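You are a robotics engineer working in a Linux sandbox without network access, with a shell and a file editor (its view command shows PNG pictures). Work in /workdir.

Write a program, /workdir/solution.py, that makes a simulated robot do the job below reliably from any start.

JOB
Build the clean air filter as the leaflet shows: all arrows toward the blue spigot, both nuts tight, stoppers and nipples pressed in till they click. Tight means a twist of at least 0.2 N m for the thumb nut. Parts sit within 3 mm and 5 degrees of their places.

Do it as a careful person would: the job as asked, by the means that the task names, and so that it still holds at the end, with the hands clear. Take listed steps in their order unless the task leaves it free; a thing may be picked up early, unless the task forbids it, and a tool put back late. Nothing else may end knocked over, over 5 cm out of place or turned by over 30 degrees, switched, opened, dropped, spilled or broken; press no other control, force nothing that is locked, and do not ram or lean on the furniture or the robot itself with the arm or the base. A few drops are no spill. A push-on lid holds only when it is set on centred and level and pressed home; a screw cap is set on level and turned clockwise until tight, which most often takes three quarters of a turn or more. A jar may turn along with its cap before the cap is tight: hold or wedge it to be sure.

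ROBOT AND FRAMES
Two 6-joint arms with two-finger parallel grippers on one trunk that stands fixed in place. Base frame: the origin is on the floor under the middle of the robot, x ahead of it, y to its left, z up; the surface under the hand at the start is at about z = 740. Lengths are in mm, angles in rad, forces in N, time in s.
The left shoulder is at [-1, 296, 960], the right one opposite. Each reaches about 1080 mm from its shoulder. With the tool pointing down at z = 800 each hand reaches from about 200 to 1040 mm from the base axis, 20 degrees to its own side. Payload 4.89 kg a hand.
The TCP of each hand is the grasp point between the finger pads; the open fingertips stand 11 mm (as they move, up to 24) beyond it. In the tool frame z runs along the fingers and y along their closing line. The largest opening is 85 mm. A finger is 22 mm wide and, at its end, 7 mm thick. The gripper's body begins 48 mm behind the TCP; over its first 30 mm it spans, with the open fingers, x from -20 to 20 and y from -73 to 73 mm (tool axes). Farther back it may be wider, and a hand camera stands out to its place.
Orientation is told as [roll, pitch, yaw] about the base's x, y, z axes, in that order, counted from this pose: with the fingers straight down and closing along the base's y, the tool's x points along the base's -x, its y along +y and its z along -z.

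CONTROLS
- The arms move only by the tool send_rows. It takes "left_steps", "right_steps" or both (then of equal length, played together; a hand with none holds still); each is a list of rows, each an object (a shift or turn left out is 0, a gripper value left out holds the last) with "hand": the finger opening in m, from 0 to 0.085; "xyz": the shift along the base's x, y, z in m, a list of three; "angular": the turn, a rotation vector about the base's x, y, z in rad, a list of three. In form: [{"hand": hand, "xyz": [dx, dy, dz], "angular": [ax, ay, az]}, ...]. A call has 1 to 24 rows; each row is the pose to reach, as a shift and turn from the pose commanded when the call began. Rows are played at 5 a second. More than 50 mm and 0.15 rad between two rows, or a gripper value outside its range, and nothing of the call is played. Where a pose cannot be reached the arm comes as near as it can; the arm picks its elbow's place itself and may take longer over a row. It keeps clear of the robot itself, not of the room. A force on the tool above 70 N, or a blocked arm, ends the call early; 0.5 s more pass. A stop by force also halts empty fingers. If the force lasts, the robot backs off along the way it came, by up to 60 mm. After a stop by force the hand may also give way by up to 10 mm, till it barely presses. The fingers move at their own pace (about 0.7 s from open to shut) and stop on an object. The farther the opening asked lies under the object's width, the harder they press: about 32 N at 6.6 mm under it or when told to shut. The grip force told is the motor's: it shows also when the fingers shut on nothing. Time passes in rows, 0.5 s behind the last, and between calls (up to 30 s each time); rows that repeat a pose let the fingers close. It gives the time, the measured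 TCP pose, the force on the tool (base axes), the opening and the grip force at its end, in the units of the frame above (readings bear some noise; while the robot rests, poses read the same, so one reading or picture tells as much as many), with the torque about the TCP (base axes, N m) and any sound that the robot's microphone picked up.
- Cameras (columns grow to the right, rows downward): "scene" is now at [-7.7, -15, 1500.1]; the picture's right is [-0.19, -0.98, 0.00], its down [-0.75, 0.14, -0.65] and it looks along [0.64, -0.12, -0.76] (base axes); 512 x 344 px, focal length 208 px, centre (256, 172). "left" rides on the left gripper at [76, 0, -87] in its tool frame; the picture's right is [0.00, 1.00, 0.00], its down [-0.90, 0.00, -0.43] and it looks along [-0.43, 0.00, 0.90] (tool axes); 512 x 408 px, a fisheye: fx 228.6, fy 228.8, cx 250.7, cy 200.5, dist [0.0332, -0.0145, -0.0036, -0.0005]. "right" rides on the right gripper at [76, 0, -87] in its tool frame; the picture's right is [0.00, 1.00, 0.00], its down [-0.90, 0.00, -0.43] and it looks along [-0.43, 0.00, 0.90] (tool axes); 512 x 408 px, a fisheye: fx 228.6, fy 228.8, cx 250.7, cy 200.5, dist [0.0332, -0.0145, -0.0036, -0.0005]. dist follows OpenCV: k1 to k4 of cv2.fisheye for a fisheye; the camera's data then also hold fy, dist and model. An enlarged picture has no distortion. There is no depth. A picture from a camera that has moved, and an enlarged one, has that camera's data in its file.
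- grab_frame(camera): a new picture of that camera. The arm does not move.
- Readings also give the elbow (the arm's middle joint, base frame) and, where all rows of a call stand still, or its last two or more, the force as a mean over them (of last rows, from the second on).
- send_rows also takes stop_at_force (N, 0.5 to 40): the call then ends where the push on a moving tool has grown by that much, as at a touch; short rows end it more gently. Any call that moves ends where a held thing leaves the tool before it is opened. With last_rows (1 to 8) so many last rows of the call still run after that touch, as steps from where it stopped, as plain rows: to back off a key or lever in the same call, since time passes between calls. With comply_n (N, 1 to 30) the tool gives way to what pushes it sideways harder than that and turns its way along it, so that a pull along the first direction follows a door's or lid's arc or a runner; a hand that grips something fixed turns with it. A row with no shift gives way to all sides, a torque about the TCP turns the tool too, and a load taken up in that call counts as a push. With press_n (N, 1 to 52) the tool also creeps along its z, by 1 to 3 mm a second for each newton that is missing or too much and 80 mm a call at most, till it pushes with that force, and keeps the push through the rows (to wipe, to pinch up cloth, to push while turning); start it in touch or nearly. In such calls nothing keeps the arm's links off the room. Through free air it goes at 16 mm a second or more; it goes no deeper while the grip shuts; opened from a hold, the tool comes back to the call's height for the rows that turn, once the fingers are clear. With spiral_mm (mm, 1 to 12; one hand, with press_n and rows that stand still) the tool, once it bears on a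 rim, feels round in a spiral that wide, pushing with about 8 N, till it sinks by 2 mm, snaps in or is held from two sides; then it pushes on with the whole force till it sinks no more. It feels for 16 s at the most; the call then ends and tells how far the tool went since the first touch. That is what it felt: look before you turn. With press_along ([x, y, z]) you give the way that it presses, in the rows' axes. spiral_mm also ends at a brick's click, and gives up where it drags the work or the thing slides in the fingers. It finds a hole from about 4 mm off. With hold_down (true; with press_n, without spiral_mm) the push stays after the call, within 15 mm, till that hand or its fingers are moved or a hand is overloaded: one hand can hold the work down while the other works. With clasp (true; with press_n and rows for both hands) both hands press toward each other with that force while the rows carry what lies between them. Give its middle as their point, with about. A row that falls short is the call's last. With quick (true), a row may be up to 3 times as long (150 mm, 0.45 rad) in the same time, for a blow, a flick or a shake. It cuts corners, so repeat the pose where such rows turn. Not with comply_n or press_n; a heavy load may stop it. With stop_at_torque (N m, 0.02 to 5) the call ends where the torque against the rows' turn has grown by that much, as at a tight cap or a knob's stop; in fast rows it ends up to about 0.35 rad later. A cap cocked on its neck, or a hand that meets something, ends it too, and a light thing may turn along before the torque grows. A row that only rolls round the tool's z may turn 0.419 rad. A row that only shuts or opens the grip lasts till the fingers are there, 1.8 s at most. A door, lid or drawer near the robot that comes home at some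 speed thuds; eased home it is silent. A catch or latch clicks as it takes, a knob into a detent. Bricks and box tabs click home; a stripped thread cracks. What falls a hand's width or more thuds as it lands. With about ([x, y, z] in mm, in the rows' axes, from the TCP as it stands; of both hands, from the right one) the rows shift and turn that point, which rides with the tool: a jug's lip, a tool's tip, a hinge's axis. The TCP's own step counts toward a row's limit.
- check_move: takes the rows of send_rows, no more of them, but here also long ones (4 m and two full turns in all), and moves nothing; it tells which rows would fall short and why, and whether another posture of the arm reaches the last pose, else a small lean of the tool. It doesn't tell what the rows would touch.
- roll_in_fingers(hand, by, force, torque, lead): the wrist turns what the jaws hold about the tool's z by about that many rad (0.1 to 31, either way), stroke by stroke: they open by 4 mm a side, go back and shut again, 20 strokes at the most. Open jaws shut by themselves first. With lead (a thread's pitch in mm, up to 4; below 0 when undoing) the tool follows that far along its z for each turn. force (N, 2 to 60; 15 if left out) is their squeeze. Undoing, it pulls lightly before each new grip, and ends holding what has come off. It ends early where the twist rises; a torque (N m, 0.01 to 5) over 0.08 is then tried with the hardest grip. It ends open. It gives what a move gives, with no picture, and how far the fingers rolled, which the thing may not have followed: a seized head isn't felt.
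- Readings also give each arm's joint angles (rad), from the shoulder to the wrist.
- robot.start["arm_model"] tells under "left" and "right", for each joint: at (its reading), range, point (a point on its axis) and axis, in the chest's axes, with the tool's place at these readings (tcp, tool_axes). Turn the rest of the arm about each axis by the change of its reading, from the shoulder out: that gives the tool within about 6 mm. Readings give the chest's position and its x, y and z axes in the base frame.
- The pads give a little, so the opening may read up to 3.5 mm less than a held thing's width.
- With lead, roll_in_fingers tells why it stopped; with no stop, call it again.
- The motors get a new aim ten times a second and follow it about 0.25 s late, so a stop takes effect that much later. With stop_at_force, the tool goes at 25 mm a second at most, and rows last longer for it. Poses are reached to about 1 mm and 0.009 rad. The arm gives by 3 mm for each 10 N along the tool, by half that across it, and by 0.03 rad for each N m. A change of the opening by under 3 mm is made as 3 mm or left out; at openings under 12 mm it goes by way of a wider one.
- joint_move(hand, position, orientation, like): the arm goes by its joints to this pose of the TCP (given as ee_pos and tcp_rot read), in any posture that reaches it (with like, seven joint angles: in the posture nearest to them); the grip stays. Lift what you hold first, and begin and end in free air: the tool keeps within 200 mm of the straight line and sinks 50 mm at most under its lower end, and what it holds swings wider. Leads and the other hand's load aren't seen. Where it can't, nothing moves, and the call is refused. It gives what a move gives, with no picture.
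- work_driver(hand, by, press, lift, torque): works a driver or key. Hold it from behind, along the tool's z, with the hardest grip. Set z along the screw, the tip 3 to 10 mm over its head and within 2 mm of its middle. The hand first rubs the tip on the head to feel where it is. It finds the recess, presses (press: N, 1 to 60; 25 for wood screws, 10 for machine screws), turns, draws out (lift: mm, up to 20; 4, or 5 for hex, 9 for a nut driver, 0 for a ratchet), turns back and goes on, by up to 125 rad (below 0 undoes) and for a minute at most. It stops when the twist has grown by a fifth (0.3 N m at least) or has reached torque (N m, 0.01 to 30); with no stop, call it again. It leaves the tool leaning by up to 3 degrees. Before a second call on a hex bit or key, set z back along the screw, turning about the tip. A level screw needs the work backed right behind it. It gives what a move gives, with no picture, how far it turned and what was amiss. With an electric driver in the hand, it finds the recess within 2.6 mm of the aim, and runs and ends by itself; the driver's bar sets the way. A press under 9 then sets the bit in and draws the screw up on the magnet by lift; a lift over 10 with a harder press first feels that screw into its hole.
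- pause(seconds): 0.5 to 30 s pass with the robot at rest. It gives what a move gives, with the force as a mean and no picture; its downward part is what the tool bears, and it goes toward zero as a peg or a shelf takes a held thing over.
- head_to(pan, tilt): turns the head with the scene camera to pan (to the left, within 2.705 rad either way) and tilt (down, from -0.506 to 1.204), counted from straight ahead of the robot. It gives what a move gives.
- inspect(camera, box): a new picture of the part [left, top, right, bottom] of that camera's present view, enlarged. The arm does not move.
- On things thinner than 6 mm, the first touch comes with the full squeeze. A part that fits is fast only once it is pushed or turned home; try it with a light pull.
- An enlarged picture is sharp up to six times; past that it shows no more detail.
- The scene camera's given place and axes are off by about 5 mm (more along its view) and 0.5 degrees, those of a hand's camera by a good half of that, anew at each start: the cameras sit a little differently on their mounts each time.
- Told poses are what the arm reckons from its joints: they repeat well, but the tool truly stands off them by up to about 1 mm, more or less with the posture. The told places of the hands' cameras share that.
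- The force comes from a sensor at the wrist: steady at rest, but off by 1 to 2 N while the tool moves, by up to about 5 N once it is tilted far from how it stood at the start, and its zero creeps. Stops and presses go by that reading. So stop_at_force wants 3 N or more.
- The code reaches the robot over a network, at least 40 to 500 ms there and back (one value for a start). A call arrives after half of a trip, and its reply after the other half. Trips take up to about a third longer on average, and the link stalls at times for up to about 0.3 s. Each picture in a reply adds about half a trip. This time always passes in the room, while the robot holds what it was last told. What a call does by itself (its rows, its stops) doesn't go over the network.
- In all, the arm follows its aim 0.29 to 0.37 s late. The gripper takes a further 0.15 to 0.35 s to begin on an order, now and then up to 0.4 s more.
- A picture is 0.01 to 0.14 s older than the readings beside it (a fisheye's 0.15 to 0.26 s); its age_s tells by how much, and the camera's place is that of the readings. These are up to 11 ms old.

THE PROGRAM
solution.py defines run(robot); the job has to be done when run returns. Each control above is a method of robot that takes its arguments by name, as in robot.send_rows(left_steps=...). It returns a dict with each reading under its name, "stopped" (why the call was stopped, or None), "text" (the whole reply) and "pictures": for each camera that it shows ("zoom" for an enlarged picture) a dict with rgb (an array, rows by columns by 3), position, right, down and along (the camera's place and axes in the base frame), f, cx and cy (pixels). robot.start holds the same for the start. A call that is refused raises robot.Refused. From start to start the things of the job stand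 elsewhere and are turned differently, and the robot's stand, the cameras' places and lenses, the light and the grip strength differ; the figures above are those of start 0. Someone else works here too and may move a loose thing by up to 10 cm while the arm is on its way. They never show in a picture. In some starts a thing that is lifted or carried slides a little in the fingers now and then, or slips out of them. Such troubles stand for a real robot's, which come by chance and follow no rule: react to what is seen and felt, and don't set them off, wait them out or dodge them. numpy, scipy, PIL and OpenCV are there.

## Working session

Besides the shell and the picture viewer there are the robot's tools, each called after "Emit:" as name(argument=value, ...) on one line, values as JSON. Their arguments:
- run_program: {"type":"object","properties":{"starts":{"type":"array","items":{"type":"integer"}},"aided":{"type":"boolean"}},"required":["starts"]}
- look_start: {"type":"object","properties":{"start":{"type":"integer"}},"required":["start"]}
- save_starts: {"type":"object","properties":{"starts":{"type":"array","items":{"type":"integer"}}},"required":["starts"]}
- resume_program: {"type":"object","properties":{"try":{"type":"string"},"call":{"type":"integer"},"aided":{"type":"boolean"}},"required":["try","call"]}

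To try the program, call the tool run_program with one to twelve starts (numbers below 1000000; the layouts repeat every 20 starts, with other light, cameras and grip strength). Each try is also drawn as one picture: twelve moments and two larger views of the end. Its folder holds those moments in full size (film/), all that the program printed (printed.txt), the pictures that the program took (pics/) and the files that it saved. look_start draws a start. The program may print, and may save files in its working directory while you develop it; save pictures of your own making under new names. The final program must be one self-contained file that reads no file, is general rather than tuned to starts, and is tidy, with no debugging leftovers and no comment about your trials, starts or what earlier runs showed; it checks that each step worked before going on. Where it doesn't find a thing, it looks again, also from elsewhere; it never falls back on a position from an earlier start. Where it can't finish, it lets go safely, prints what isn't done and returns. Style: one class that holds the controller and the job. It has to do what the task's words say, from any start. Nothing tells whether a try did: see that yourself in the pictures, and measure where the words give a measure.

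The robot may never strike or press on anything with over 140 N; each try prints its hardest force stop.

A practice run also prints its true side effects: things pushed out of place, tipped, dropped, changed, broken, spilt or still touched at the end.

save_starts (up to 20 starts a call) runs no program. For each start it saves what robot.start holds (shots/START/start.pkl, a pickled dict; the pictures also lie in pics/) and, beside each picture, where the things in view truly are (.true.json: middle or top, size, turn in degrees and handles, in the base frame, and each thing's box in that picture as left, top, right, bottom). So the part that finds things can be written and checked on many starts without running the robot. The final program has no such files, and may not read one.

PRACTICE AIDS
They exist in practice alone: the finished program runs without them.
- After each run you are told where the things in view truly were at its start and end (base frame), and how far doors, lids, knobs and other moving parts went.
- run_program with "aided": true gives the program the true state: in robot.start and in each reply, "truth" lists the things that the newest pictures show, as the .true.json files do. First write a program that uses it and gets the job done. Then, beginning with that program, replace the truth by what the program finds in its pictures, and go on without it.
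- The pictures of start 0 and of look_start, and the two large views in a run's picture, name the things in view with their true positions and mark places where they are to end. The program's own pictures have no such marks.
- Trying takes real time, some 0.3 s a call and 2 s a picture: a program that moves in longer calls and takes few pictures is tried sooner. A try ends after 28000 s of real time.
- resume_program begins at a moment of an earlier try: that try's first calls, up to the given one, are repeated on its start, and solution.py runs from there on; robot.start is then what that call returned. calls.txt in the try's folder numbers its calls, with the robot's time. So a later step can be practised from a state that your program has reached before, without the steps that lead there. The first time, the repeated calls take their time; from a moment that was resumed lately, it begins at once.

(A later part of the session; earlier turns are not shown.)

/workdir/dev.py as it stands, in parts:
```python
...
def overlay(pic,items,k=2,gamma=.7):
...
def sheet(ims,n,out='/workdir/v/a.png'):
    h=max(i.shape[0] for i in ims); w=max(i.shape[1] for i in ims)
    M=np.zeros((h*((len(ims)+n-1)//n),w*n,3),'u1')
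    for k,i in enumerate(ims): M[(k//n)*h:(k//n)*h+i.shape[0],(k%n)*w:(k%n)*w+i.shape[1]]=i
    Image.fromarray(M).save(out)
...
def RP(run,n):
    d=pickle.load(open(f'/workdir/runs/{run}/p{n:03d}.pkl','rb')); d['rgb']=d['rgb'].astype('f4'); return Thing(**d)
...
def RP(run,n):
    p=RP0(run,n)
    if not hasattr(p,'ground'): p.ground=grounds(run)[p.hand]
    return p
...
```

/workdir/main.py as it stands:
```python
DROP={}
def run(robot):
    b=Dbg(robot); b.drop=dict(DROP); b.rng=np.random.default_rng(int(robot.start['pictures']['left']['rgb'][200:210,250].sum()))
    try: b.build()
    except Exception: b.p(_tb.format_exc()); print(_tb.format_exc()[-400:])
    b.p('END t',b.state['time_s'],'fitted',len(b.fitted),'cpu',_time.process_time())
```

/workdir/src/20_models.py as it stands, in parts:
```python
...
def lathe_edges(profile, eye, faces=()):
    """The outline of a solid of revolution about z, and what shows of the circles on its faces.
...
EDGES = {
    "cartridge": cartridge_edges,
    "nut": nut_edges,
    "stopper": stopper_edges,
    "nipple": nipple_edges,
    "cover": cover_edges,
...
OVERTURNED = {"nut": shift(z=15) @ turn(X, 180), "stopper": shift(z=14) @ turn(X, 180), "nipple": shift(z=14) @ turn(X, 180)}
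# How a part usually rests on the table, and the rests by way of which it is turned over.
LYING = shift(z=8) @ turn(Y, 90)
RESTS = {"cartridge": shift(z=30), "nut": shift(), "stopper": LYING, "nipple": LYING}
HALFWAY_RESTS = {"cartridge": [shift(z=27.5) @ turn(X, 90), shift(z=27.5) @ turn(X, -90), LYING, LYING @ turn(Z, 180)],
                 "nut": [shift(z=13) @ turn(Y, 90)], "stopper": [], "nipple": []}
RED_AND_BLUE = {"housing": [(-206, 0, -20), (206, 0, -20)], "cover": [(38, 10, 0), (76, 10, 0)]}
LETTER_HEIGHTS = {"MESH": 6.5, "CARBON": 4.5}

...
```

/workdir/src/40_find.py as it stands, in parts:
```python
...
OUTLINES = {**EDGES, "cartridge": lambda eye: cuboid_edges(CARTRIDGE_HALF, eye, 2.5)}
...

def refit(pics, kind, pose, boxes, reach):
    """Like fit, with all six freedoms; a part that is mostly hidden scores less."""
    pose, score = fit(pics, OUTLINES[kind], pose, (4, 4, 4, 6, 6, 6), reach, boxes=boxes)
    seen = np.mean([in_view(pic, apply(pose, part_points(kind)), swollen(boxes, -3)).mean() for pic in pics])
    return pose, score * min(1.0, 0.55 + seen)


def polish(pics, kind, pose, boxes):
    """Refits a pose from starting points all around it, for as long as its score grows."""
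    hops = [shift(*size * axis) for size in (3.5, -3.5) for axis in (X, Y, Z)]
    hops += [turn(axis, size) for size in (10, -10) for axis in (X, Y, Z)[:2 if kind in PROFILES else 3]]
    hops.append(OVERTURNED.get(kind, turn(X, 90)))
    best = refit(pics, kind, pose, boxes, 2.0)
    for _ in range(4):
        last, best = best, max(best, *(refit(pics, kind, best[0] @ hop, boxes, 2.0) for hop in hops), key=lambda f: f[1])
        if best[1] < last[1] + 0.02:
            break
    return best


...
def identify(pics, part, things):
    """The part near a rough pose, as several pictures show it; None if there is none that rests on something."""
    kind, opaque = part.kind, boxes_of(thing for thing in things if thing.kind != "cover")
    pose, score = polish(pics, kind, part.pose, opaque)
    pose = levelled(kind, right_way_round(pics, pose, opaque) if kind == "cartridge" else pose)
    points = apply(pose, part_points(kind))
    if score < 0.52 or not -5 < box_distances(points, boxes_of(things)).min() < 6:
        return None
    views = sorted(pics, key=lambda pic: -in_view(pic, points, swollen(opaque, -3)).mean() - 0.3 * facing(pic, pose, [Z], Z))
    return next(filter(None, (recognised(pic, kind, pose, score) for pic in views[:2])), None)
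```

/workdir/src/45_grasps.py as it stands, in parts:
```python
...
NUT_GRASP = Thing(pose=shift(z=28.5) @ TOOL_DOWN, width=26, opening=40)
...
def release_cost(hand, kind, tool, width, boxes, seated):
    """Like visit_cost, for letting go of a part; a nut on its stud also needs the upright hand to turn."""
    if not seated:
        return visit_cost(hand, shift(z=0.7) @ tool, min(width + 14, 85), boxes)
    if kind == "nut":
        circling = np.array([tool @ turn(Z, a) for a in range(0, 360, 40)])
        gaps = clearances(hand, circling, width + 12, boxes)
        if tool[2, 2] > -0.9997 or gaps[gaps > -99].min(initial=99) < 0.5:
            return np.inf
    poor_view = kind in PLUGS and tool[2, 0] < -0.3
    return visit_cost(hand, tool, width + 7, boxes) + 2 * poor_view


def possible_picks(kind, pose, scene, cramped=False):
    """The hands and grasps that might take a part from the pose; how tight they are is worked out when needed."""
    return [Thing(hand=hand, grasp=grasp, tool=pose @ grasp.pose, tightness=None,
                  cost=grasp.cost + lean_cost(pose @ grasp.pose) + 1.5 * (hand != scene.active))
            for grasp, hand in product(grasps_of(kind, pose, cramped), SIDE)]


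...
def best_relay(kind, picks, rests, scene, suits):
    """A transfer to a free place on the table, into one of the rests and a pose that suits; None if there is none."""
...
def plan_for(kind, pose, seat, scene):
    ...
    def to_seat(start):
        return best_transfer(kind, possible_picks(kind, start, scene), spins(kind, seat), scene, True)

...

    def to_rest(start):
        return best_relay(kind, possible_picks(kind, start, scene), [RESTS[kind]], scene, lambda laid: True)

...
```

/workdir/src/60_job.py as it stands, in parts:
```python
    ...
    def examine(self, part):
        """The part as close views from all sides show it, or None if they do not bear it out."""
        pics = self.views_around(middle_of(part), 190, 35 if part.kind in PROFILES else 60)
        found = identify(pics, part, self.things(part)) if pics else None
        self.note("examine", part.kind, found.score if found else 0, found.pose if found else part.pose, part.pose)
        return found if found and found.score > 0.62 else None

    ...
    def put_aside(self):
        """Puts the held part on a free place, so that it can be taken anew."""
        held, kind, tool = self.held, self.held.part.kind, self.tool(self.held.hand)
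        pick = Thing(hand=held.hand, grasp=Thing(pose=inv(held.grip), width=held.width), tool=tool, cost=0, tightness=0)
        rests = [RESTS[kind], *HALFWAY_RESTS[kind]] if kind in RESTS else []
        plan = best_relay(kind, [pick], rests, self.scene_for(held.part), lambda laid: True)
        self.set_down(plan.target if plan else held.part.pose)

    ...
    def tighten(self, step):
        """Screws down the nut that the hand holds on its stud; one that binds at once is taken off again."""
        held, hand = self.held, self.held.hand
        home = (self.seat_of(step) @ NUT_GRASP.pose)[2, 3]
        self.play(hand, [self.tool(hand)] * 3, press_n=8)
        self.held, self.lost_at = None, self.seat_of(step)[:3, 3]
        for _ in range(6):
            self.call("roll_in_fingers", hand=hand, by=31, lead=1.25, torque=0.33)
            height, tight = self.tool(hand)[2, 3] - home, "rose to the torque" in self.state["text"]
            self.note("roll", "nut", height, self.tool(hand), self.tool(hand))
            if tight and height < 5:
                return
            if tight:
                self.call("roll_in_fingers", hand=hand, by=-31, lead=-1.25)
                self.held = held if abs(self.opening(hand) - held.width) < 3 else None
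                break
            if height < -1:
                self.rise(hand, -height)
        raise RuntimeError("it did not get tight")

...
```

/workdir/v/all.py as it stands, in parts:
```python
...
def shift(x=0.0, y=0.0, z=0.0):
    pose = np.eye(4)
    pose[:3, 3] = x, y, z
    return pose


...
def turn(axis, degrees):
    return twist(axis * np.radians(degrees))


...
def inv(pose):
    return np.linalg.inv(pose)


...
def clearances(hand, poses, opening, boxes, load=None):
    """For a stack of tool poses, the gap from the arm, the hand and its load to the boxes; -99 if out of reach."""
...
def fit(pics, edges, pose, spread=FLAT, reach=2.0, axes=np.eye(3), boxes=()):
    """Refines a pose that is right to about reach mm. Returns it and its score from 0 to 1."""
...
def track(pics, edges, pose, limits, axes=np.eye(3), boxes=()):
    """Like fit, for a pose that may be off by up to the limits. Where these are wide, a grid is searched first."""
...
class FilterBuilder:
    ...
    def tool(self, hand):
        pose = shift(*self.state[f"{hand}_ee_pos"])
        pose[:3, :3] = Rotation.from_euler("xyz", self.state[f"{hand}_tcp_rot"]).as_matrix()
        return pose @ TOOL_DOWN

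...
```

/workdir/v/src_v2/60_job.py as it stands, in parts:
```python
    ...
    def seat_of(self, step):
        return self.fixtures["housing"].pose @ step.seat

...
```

```bash
cd /workdir && python3 - <<'E'
f='src/45_grasps.py'; s=open(f).read()
s=s.replace('''    if kind == "nut":
        circling = np.array([tool @ turn(Z, a) for a in range(0, 360, 40)])
        gaps = clearances(hand, circling, width + 12, boxes)
        if tool[2, 2] > -0.9997 or gaps[gaps > -99].min(initial=99) < 0.5:
            return np.inf
''','''    if kind == "nut":
        if tool[2, 2] > -0.9997:
            return np.inf
        gaps = clearances(hand, np.array([tool @ turn(Z, a) for a in range(0, 360, 40)]), width + 12, boxes)
        if gaps[gaps > -99].min(initial=99) < 0.5:
            return np.inf
''')
a=s.index("    def to_rest(start):")
s=s[:a]+'''    def relay(start, rests, suits, cramped=False):
        return best_relay(kind, possible_picks(kind, start, scene, cramped), rests, scene, suits)

    def to_rest(start):
        return relay(start, [RESTS[kind]], lambda laid: True)

    def to_halfway(start):
        return to_rest(start) or relay(start, HALFWAY_RESTS[kind], to_rest)

    direct = to_seat(pose) if kind != "cartridge" or pose[2, 2] > 0.9 else None
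    if kind == "cover" or (direct and direct.cost < 14):
        return direct
    for cramped in (False, True):
        plan = (relay(pose, [RESTS[kind]], easy_to_seat, cramped) or direct or relay(pose, [RESTS[kind]], to_seat, cramped)
                or relay(pose, HALFWAY_RESTS[kind], to_rest, cramped) or relay(pose, HEADSTANDS[kind], to_halfway, cramped))
        if plan:
            return plan
    return None
'''
open(f,'w').write(s)
f='src/20_models.py'; s=open(f).read()
s=s.replace('''                 "nut": [shift(z=13) @ turn(Y, 90)], "stopper": [], "nipple": []}
''','''                 "nut": [shift(z=13) @ turn(Y, 90)], "stopper": [], "nipple": []}
HEADSTANDS = {"cartridge": [shift(z=30) @ turn(X, 180)], "nut": [OVERTURNED["nut"]], "stopper": [OVERTURNED["stopper"]], "nipple": []}
''')
s=s.replace("# How a part usually rests on the table, and the rests by way of which it is turned over.","# How a part usually rests on the table, the rests by way of which it is turned over, and those upside down.")
open(f,'w').write(s)
f='src/60_job.py'; s=open(f).read()
s=s.replace("home = (self.seat_of(step) @ NUT_GRASP.pose)[2, 3]","home = (self.seat_of(step) @ inv(held.grip))[2, 3]")
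s=s.replace("rests = [RESTS[kind], *HALFWAY_RESTS[kind]] if kind in RESTS else []","rests = [RESTS[kind], *HALFWAY_RESTS[kind], *HEADSTANDS[kind]] if kind in RESTS else []")
open(f,'w').write(s)
f='src/40_find.py'; s=open(f).read()
s=s.replace('''    hops.append(OVERTURNED.get(kind, turn(X, 90)))
    best = refit''','''    best = refit''')
s=s.replace('''    pose, score = polish(pics, kind, part.pose, opaque)
''','''    starts = (part.pose, part.pose @ OVERTURNED.get(kind, turn(X, 90)))
    pose, _ = max((polish(pics, kind, start, opaque) for start in starts), key=lambda f: f[1])
    score = np.mean(sorted(refit([pic], kind, pose, opaque, 1.0, 0.7)[1] for pic in pics)[-3:])
''')
s=s.replace('''def refit(pics, kind, pose, boxes, reach):
    """Like fit, with all six freedoms; a part that is mostly hidden scores less."""
    pose, score = fit(pics, OUTLINES[kind], pose, (4, 4, 4, 6, 6, 6), reach, boxes=boxes)''','''def refit(pics, kind, pose, boxes, reach, spread=4.0):
    """Like fit, with all six freedoms; a part that is mostly hidden scores less."""
    pose, score = fit(pics, OUTLINES[kind], pose, np.repeat([spread, 1.5 * spread], 3), reach, boxes=boxes)''')
s=s.replace("    if score < 0.52 or not -5","    if score < 0.6 or not -5")
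open(f,'w').write(s)
E
sed -i 's/found.score > 0.62/found.score > 0.68/' src/60_job.py
cat > t18.py <<'E'
from dev import *
data=[]
for run,n,pos in [('014_start310',69,(532,-445)),('014_start310',74,(532,-445)),('014_start313',90,(365,-83)),('014_start313',91,(364,-82))]:
    p=RP(run,n); T,sc=track([p],EDGES['nut'],shift(*pos,740)@OVERTURNED['nut'],(9,9,0,0,0,12)); U,s2=track([p],EDGES['nut'],shift(*pos,740),(9,9,0,0,0,12)); print(sc,s2); data.append((p,T))
sheet([overlay(p,[('nut',T)],1)[100:-100,100:-100].repeat(2,0).repeat(2,1) for p,T in data[::2]],2)
def score(v):
    rb,rc,hc,r,ch,c0=v; prof=[(0,rc-c0),(c0,rc),(hc-.01,rc),(hc,r-ch),(hc+ch,r),(14.3,r),(15,12.6)]
    return np.mean([fit([p],lambda e:lathe_edges(prof,e,[(0,rb),(0,rc-c0),(hc,r-ch)]),pose,(2,2,0,0,0,2),1.0)[1] for p,pose in data])
v=np.array([4.27,8,5,13.1,.3,.3]); best=score(v); print(best)
for it in range(2):
    for i in range(6):
        for d in (.15,-.15,.5,-.5):
            while True:
                w=v.copy(); w[i]+=d; s=score(w) if w.min()>0 else 0
                if s>best+.002: v,best=w,s
                else: break
    print(v,best)
E
python3 t18.py
```

```text
0.6138392748041749 0.5827410275160291
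0.6052152372181296 0.5750925281366434
0.6688771013363072 0.5597566366821543
0.4958913461943957 0.4966206011005575
0.5918021018807236
[ 4.12  8.15  5.   13.4   0.8   0.15] 0.6621124007368027
[ 4.12  8.15  5.   13.25  0.8   0.15] 0.6845382648376799
```

View /workdir/v/a.png

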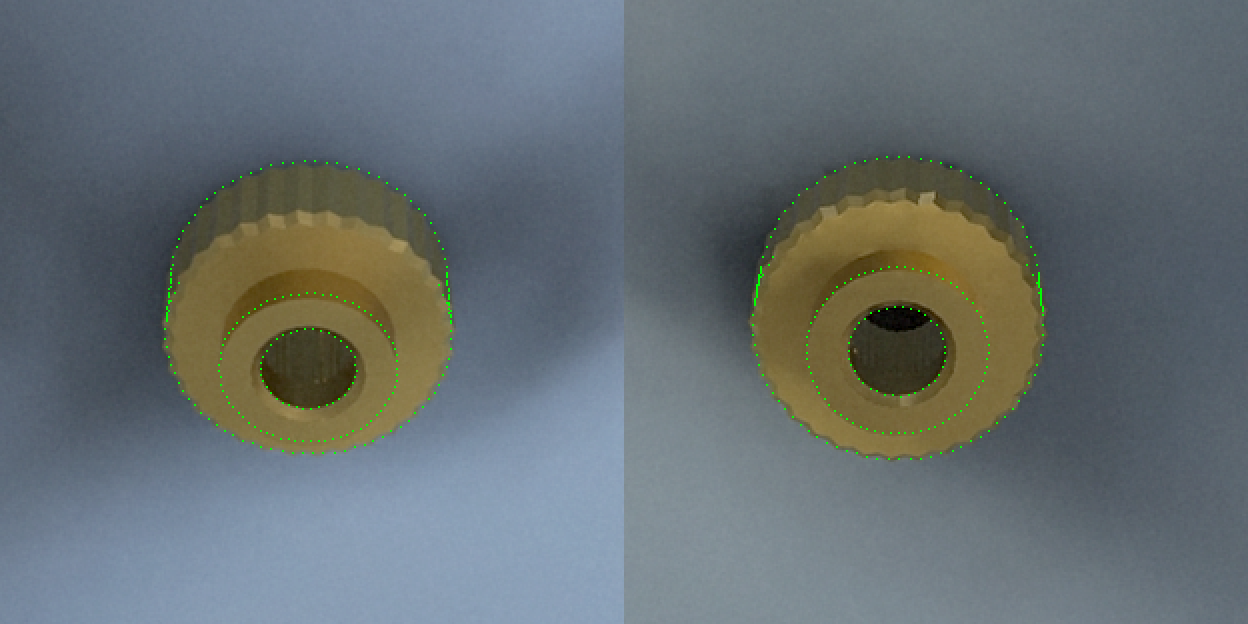

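```bash
cd /workdir && ls && wc -l src/* && cat build.sh
```

```text
base.py
build.sh
dbg.py
dev.py
exp.py
g.py
kin.py
lay.py
main.py
main_drop.py
main_plain.py
meas.py
mos.py
pics
room.py
room2.py
runs
sheet.py
shots
solution.py
src
start0
t1.py
t10.py
t11.py
t12.py
t13.py
t14.py
t15.py
t16.py
t17.py
t18.py
t2.py
t3.py
t4.py
t5.py
t6.py
t7.py
t8.py
t9.py
tv.py
v
  123 src/10_geom.py
  176 src/20_models.py
  144 src/25_arm.py
  198 src/30_vision.py
  278 src/40_find.py
  185 src/45_grasps.py
  240 src/50_control.py
  386 src/60_job.py
    4 src/90_run.py
 1734 total
#!/bin/sh
# no argument: development build with logging; "final": the plain program
cd /workdir
if [ "$1" = final ]; then cat src/*.py | grep -v 'self\.note' > solution.py; else cat src/[1-8]*.py dbg.py main.py > solution.py; fi
python -c "import ast;ast.parse(open('solution.py').read())"; wc -l solution.py
```

```bash
cd /workdir && cat src/10_geom.py src/20_models.py
```

```text
"""Builds the clean air filter: eight cartridges, the cover, two nuts, three stoppers and two nipples.

Parts are found by fitting their edges to the hand cameras' pictures. Every grasp and every move is
first tried on a model of the arms and the room. Lengths are in mm; poses are 4 x 4 matrices.
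"""
from contextlib import suppress
from functools import lru_cache
from itertools import product
from types import SimpleNamespace as Thing

import cv2
import numpy as np
from scipy import fft
from scipy.optimize import linear_sum_assignment
from scipy.spatial.transform import Rotation

X, Y, Z = np.eye(3)
TABLE_Z = 740.0
CRUISE_Z = 862.0
TOOL_DOWN = np.diag([-1.0, 1.0, -1.0, 1.0])


# ---------------------------------------------------------------- poses

def shift(x=0.0, y=0.0, z=0.0):
    pose = np.eye(4)
    pose[:3, 3] = x, y, z
    return pose


def twist(rotvec):
    pose = np.eye(4)
    pose[:3, :3] = cv2.Rodrigues(np.asarray(rotvec, float))[0]
    return pose


def turn(axis, degrees):
    return twist(axis * np.radians(degrees))


def swing(a, b):
    """The shortest turn, as a rotation vector, that takes the direction a to the direction b."""
    axis = np.cross(a, b)
    return unit(axis) * np.arctan2(np.linalg.norm(axis), a @ b)


def inv(pose):
    return np.linalg.inv(pose)


def apply(pose, points):
    return np.asarray(points, float) @ pose[:3, :3].T + pose[:3, 3]


def unit(v):
    return v / np.maximum(np.linalg.norm(v, axis=-1, keepdims=True), 1e-9)


def rotvec_between(a, b):
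    return Rotation.from_matrix(b[:3, :3] @ a[:3, :3].T).as_rotvec()


def degrees_between(a, b):
    return np.degrees(np.linalg.norm(rotvec_between(a, b)))


def distance(a, b):
    return np.linalg.norm(a[:3, 3] - b[:3, 3])


def nudged(pose, step, axes=np.eye(3)):
    """The pose shifted by step[:3] and turned about its origin by step[3:] degrees, along the given axes."""
    moved = pose.copy()
    moved[:3, :3] = cv2.Rodrigues(axes @ np.radians(step[3:]))[0] @ pose[:3, :3]
    moved[:3, 3] += axes @ step[:3]
    return moved


def swung(pose, a, b):
    """The pose turned about its origin, by the shortest turn from the direction a to the direction b."""
    return nudged(pose, np.r_[0, 0, 0, np.degrees(swing(a, b))])


# ---------------------------------------------------------------- boxes: (x0, x1, y0, y1, z0, z1) in a frame

def placed_boxes(pose, boxes):
    """A list of (inverse pose of the box's middle, half sizes)."""
    spans = np.reshape(boxes, (-1, 3, 2))
    back = inv(pose)
    return [(shift(*-span.mean(1)) @ back, np.abs(span[:, 1] - span[:, 0]) / 2) for span in spans]


def swollen(boxes, margin):
    return [(back, half + margin) for back, half in boxes]


def box_distances(points, boxes):
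    """The signed distance from each box (rows) to each point (columns)."""
    back, half = (np.array(column) for column in zip(*boxes))
    out = np.abs(points @ back[:, :3, :3].transpose(0, 2, 1) + back[:, None, :3, 3]) - half[:, None]
    return np.linalg.norm(np.maximum(out, 0), axis=-1) + np.minimum(out.max(-1), 0)


def hidden(points, eye, boxes):
    """Which points lie behind or inside one of the boxes, as seen from the eye."""
    covered = np.zeros(points.shape[:-1], bool)
    for back, half in boxes:
        start = apply(back, eye)
        ray = apply(back, points) - start + 1e-9
        a, b = (-half - start) / ray, (half - start) / ray
        near, far = np.minimum(a, b).max(-1), np.maximum(a, b).min(-1)
        covered |= (near < far) & (near < 1) & (far > 0)
    return covered


def box_points(box, step):
    """A grid of points on the surface of a box."""
    spans = np.reshape(box, (3, 2))
    lines = [np.linspace(a, b, int(np.ceil(abs(b - a) / step)) + 1) for a, b in spans]
    grid = np.array(list(product(*lines)))
    return grid[((grid == spans[:, 0]) | (grid == spans[:, 1])).any(1)]


# ---------------------------------------------------------------- edge models: rows of (point, tangent)

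def polyline(corners, z, step, closed=True):
    corners = np.array([(*c, z)[:3] for c in corners], float)
    rows = []
    for a, b in zip(corners, np.roll(corners, -1, 0) if closed else corners[1:]):
        n = max(1, round(np.linalg.norm(b - a) / step))
        rows += [[*(a + (b - a) * (i + 0.5) / n), *unit(b - a)] for i in range(n)]
    return np.array(rows)


def rectangle(half_x, half_y, z, step, x=0.0):
    return polyline([(x - half_x, -half_y), (x + half_x, -half_y), (x + half_x, half_y), (x - half_x, half_y)], z, step)


def circle(radius, z, step, x=0.0):
    a = np.linspace(0, 2 * np.pi, max(8, round(2 * np.pi * radius / step)), endpoint=False)
    return np.stack([x + radius * np.cos(a), radius * np.sin(a), 0 * a + z, -np.sin(a), np.cos(a), 0 * a], 1)


def cuboid_edges(half, eye, step):
    """The edges of a box about the origin that border a face turned toward the eye."""
    rows = []
    for axis, s, t in product(range(3), (-1, 1), (-1, 1)):
        i, j = (axis + 1) % 3, (axis + 2) % 3
        if s * eye[i] > half[i] or t * eye[j] > half[j]:
            ends = np.zeros((2, 3))
            ends[:, axis], ends[:, i], ends[:, j] = (1 - half[axis], half[axis] - 1), s * half[i], t * half[j]
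            rows.append(polyline(ends, 0, step, closed=False))
    return np.vstack(rows)


def lathe_edges(profile, eye, faces=()):
    """The outline of a solid of revolution about z, and what shows of the circles on its faces.

    The profile and the faces list (z, radius); the profile from the bottom up.
    """
    zs, rs = np.array(profile, float).T
    rows = [circle(r, z, 1.0) for z, r in profile]
    for (z0, r0), (z1, r1), side in ((a, b, s) for a, b in zip(profile, profile[1:]) for s in (-1, 1)):
        reach = np.hypot(*eye[:2])
        if z1 - z0 > 2 and reach > 2 * r0:
            a = np.arctan2(eye[1], eye[0]) + side * np.arccos(r0 / reach)
            ends = [(r * np.cos(a), r * np.sin(a), z) for z, r in ((z0, r0), (z1, r1))]
            rows.append(polyline(ends, 0, 0.5, closed=False))
    rim_count = sum(map(len, rows))
    rows = np.vstack(rows + [circle(r, z, 0.7) for z, r in faces])
    sight = unit(eye - rows[:, :3])[:, None]

    def pierced(depths, swell):
        probe = rows[:, None, :3] + sight * depths[:, None]
        return (np.hypot(probe[..., 0], probe[..., 1]) < np.interp(probe[..., 2], zs, rs, -9, -9) + swell).any(1)

    ahead, behind = pierced(np.arange(0.7, 40, 0.7), -0.1), pierced(-np.arange(2.0, 40, 0.7), -0.9)
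    behind[rim_count:] = False
    return rows[~ahead & ~behind]


SLOTS = [-133.0 + 38 * k for k in range(8)]
STUDS = (-177.0, 177.0)
STOPPER_HOLES = (-114.0, -76.0, 114.0)
NIPPLE_HOLES = {"red": 38.0, "blue": 76.0}
CARTRIDGE_HALF = np.array([8.0, 27.5, 30.0])
ARROW = [(-6.7, -17.8), (0, -17.8), (0, -23.6), (6.7, -15.2), (0, -6.8), (0, -12.6), (-6.7, -12.6)]
COVER_ARROW = [(-57.6, -2.7), (-43.8, -2.7), (-43.8, -8.7), (-29.5, 0), (-43.8, 8.7), (-43.8, 2.7), (-57.6, 2.7)]
STEM = [(-7.6, 2.8), (-6.3, 3.85), (-0.01, 3.85), (0, 7.85)]
STOPPER = STEM + [(12.8, 7.85), (13.8, 6.85)]
NIPPLE = STOPPER + [(13.81, 4), (19, 2.8), (19.01, 4), (24, 2.8), (24.01, 4), (29.2, 2.8)]
NUT = [(0, 8), (4.99, 8), (5, 13.1), (14.3, 13.1), (15, 12.6)]


def cartridge_edges(eye):
    body = cuboid_edges(CARTRIDGE_HALF, eye, 2.0)
    return np.vstack([body, polyline(ARROW, 30, 0.7)]) if eye[2] > 30 else body


def nut_edges(eye):
    return lathe_edges(NUT, eye, [(15, 4.27)] if eye[2] > 7 else [(0, 4.27), (0, 8)])


def stopper_edges(eye):
    return lathe_edges(STOPPER[:-1], eye, STOPPER[-1:]) if unit(eye)[2] > 0.6 else lathe_edges(STOPPER, eye)


def nipple_edges(eye):
    return lathe_edges(NIPPLE, eye, [(29.2, 1.75), NIPPLE[-1], STOPPER[-1]] if unit(eye)[2] > 0.6 else [])


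def cover_edges(eye=None):
    rings = [(u, r) for u in STUDS for r in (5.7, 8.0)]
    rings += [(u, r) for u in (*STOPPER_HOLES, *NIPPLE_HOLES.values()) for r in (5.3, 7.5)]
    rings += [(u, 12.6) for u in NIPPLE_HOLES.values()]
    gasket = [rectangle(190.5, 33, -6.5, 4), rectangle(185.2, 28.5, -7.8, 4)]
    return np.vstack([*(circle(r, 0, 1.5, u) for u, r in rings), polyline(COVER_ARROW, 0, 1.5), *gasket])


def housing_edges(eye=None):
    rows = [rectangle(192, 34, 0, 3), rectangle(162, 28.7, 0, 3)]
    return np.vstack(rows + [polyline([(u, -30), (u, 30)], 0, 2, closed=False) for u in (-192, -162, 162, 192)])


def block_edges(eye=None):
    return np.vstack([rectangle(100, 20, 0, 4)] + [circle(5, 0, 3, u) for u in (-80, -40, 0, 40, 80)])


# Frames: z is up in the finished filter and x is along the arrow. The origin is the middle of a cartridge,
# the underside of a nut or of a plug's head, the middle of the top face of the housing, cover, block and
# table, and the middle of the leaflet's lower edge (x into its face, z up the sheet).
EDGES = {
    "cartridge": cartridge_edges,
    "nut": nut_edges,
    "stopper": stopper_edges,
    "nipple": nipple_edges,
    "cover": cover_edges,
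    "housing": housing_edges,
    "block": block_edges,
    "table": lambda eye: rectangle(350, 500, 0, 10),
    "leaflet": lambda eye: polyline([(0, 210, 0), (0, -210, 0), (0, -210, 297), (0, 210, 297)], 0, 5),
}
BOXES = {
    "cartridge": [(-8, 8, -27.5, 27.5, -30, 30)],
    "nut": [(-13, 13, -13, 13, 0, 15)],
    "stopper": [(-8, 8, -8, 8, 0, 14), (-4, 4, -4, 4, -8, 0)],
    "nipple": [(-8, 8, -8, 8, 0, 14), (-4, 4, -4, 4, -8, 29)],
    "cover": [(-192, 192, -34, 34, -8, 0), (-18, 18, -7, 7, 0, 22)],
    "housing": [(-192, 192, 24.5, 34, -68, 0), (-192, 192, -34, -24.5, -68, 0), (-192, 192, -45, 45, -68, -60),
                (-192, -162, -34, 34, -68, 0), (162, 192, -34, 34, -68, 0), (-181, -173, -4, 4, 0, 18),
                (173, 181, -4, 4, 0, 18), (-214, -192, -13, 13, -43, -17), (192, 214, -13, 13, -43, -17)],
    "block": [(-100, 100, -20, 20, -16, 0)],
    "leaflet": [(0, 150, -212, 212, -60, 300)],
    "table": [(-350, 350, -500, 500, -200, -2),  # its top, the walls to the right and behind, the cabinet
              (-2000, 900, -900, -510, -740, 1500), (355, 900, -900, 1500, -740, 1500), (-310, 400, 510, 1500, -740, 165)],
}


def boxes_of(things):
    return [box for thing in things for box in placed_boxes(thing.pose, BOXES[thing.kind])]


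LARGE = ("housing", "cover", "block", "leaflet")
# How far above its seat a part is let go or begins to be turned, and how much higher it first meets the filter.
STANDOFF = {"cartridge": 0, "cover": 0, "nut": 7.3, "stopper": 3, "nipple": 3}
ENTRY = {"cartridge": 60, "cover": 17, "nut": 2, "stopper": 5, "nipple": 5}
PLUGS = ("stopper", "nipple")
PROFILES = {"nut": NUT, "stopper": STOPPER, "nipple": NIPPLE}
MIDDLES = {"cartridge": (0, 0, 0), "cover": (0, 0, 0), "nut": (0, 0, 10), "stopper": (0, 0, 7), "nipple": (0, 0, 7)}
OVERTURNED = {"nut": shift(z=15) @ turn(X, 180), "stopper": shift(z=14) @ turn(X, 180), "nipple": shift(z=14) @ turn(X, 180)}
# How a part usually rests on the table, the rests by way of which it is turned over, and those upside down.
LYING = shift(z=8) @ turn(Y, 90)
RESTS = {"cartridge": shift(z=30), "nut": shift(), "stopper": LYING, "nipple": LYING}
HALFWAY_RESTS = {"cartridge": [shift(z=27.5) @ turn(X, 90), shift(z=27.5) @ turn(X, -90), LYING, LYING @ turn(Z, 180)],
                 "nut": [shift(z=13) @ turn(Y, 90)], "stopper": [], "nipple": []}
HEADSTANDS = {"cartridge": [shift(z=30) @ turn(X, 180)], "nut": [OVERTURNED["nut"]], "stopper": [OVERTURNED["stopper"]], "nipple": []}
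RED_AND_BLUE = {"housing": [(-206, 0, -20), (206, 0, -20)], "cover": [(38, 10, 0), (76, 10, 0)]}
LETTER_HEIGHTS = {"MESH": 6.5, "CARBON": 4.5}

# The leaflet's steps: name, kind, seat in the housing's frame, and how the part looks. A look is the log of red
# and of blue over green, relative to the table's; how much lighter a cartridge's arrow is than its frame, or a
# small part than what is around it; and, for the two dark grey cartridges, how much the label reads as CARBON.
STEPS = [
    ("mesh guard", "cartridge", (SLOTS[0], 0, -30), (0.1, -0.08, 0.25, -0.3)),
    ("coarse cartridge", "cartridge", (SLOTS[1], 0, -30), (-0.3, 0.4, 0.25)),
    ("medium cartridge", "cartridge", (SLOTS[2], 0, -30), (-0.55, -0.6, 0.25)),
    ("fine cartridge", "cartridge", (SLOTS[3], 0, -30), (0.52, 0.0, -0.25)),
    ("carbon cartridge", "cartridge", (SLOTS[4], 0, -30), (0.1, -0.08, 0.25, 0.3)),
    ("absolute cartridge", "cartridge", (SLOTS[5], 0, -30), (0.12, -0.12, -0.25)),
    ("safety cartridge", "cartridge", (SLOTS[6], 0, -30), (0.45, 0.47, 0.25)),
    ("flow straightener", "cartridge", (SLOTS[7], 0, -30), (0.26, -1.05, -0.25)),
    ("cover", "cover", (0, 0, 9), ()),
    *(("thumb nut", "nut", (u, 0, 9), (0.32, -0.84, 0.06)) for u in STUDS),
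    *(("stopper", "stopper", (u, 0, 9), (0.1, -0.07, -0.25)) for u in STOPPER_HOLES),
    ("red nipple", "nipple", (NIPPLE_HOLES["red"], 0, 9), (1.15, -0.15, -0.2)),
    ("blue nipple", "nipple", (NIPPLE_HOLES["blue"], 0, 9), (-0.43, 0.47, -0.1)),
]
STEPS = [Thing(name=name, kind=kind, seat=shift(*seat), look=np.append(look, [np.nan] * (4 - len(look))))
         for name, kind, seat, look in STEPS]
```

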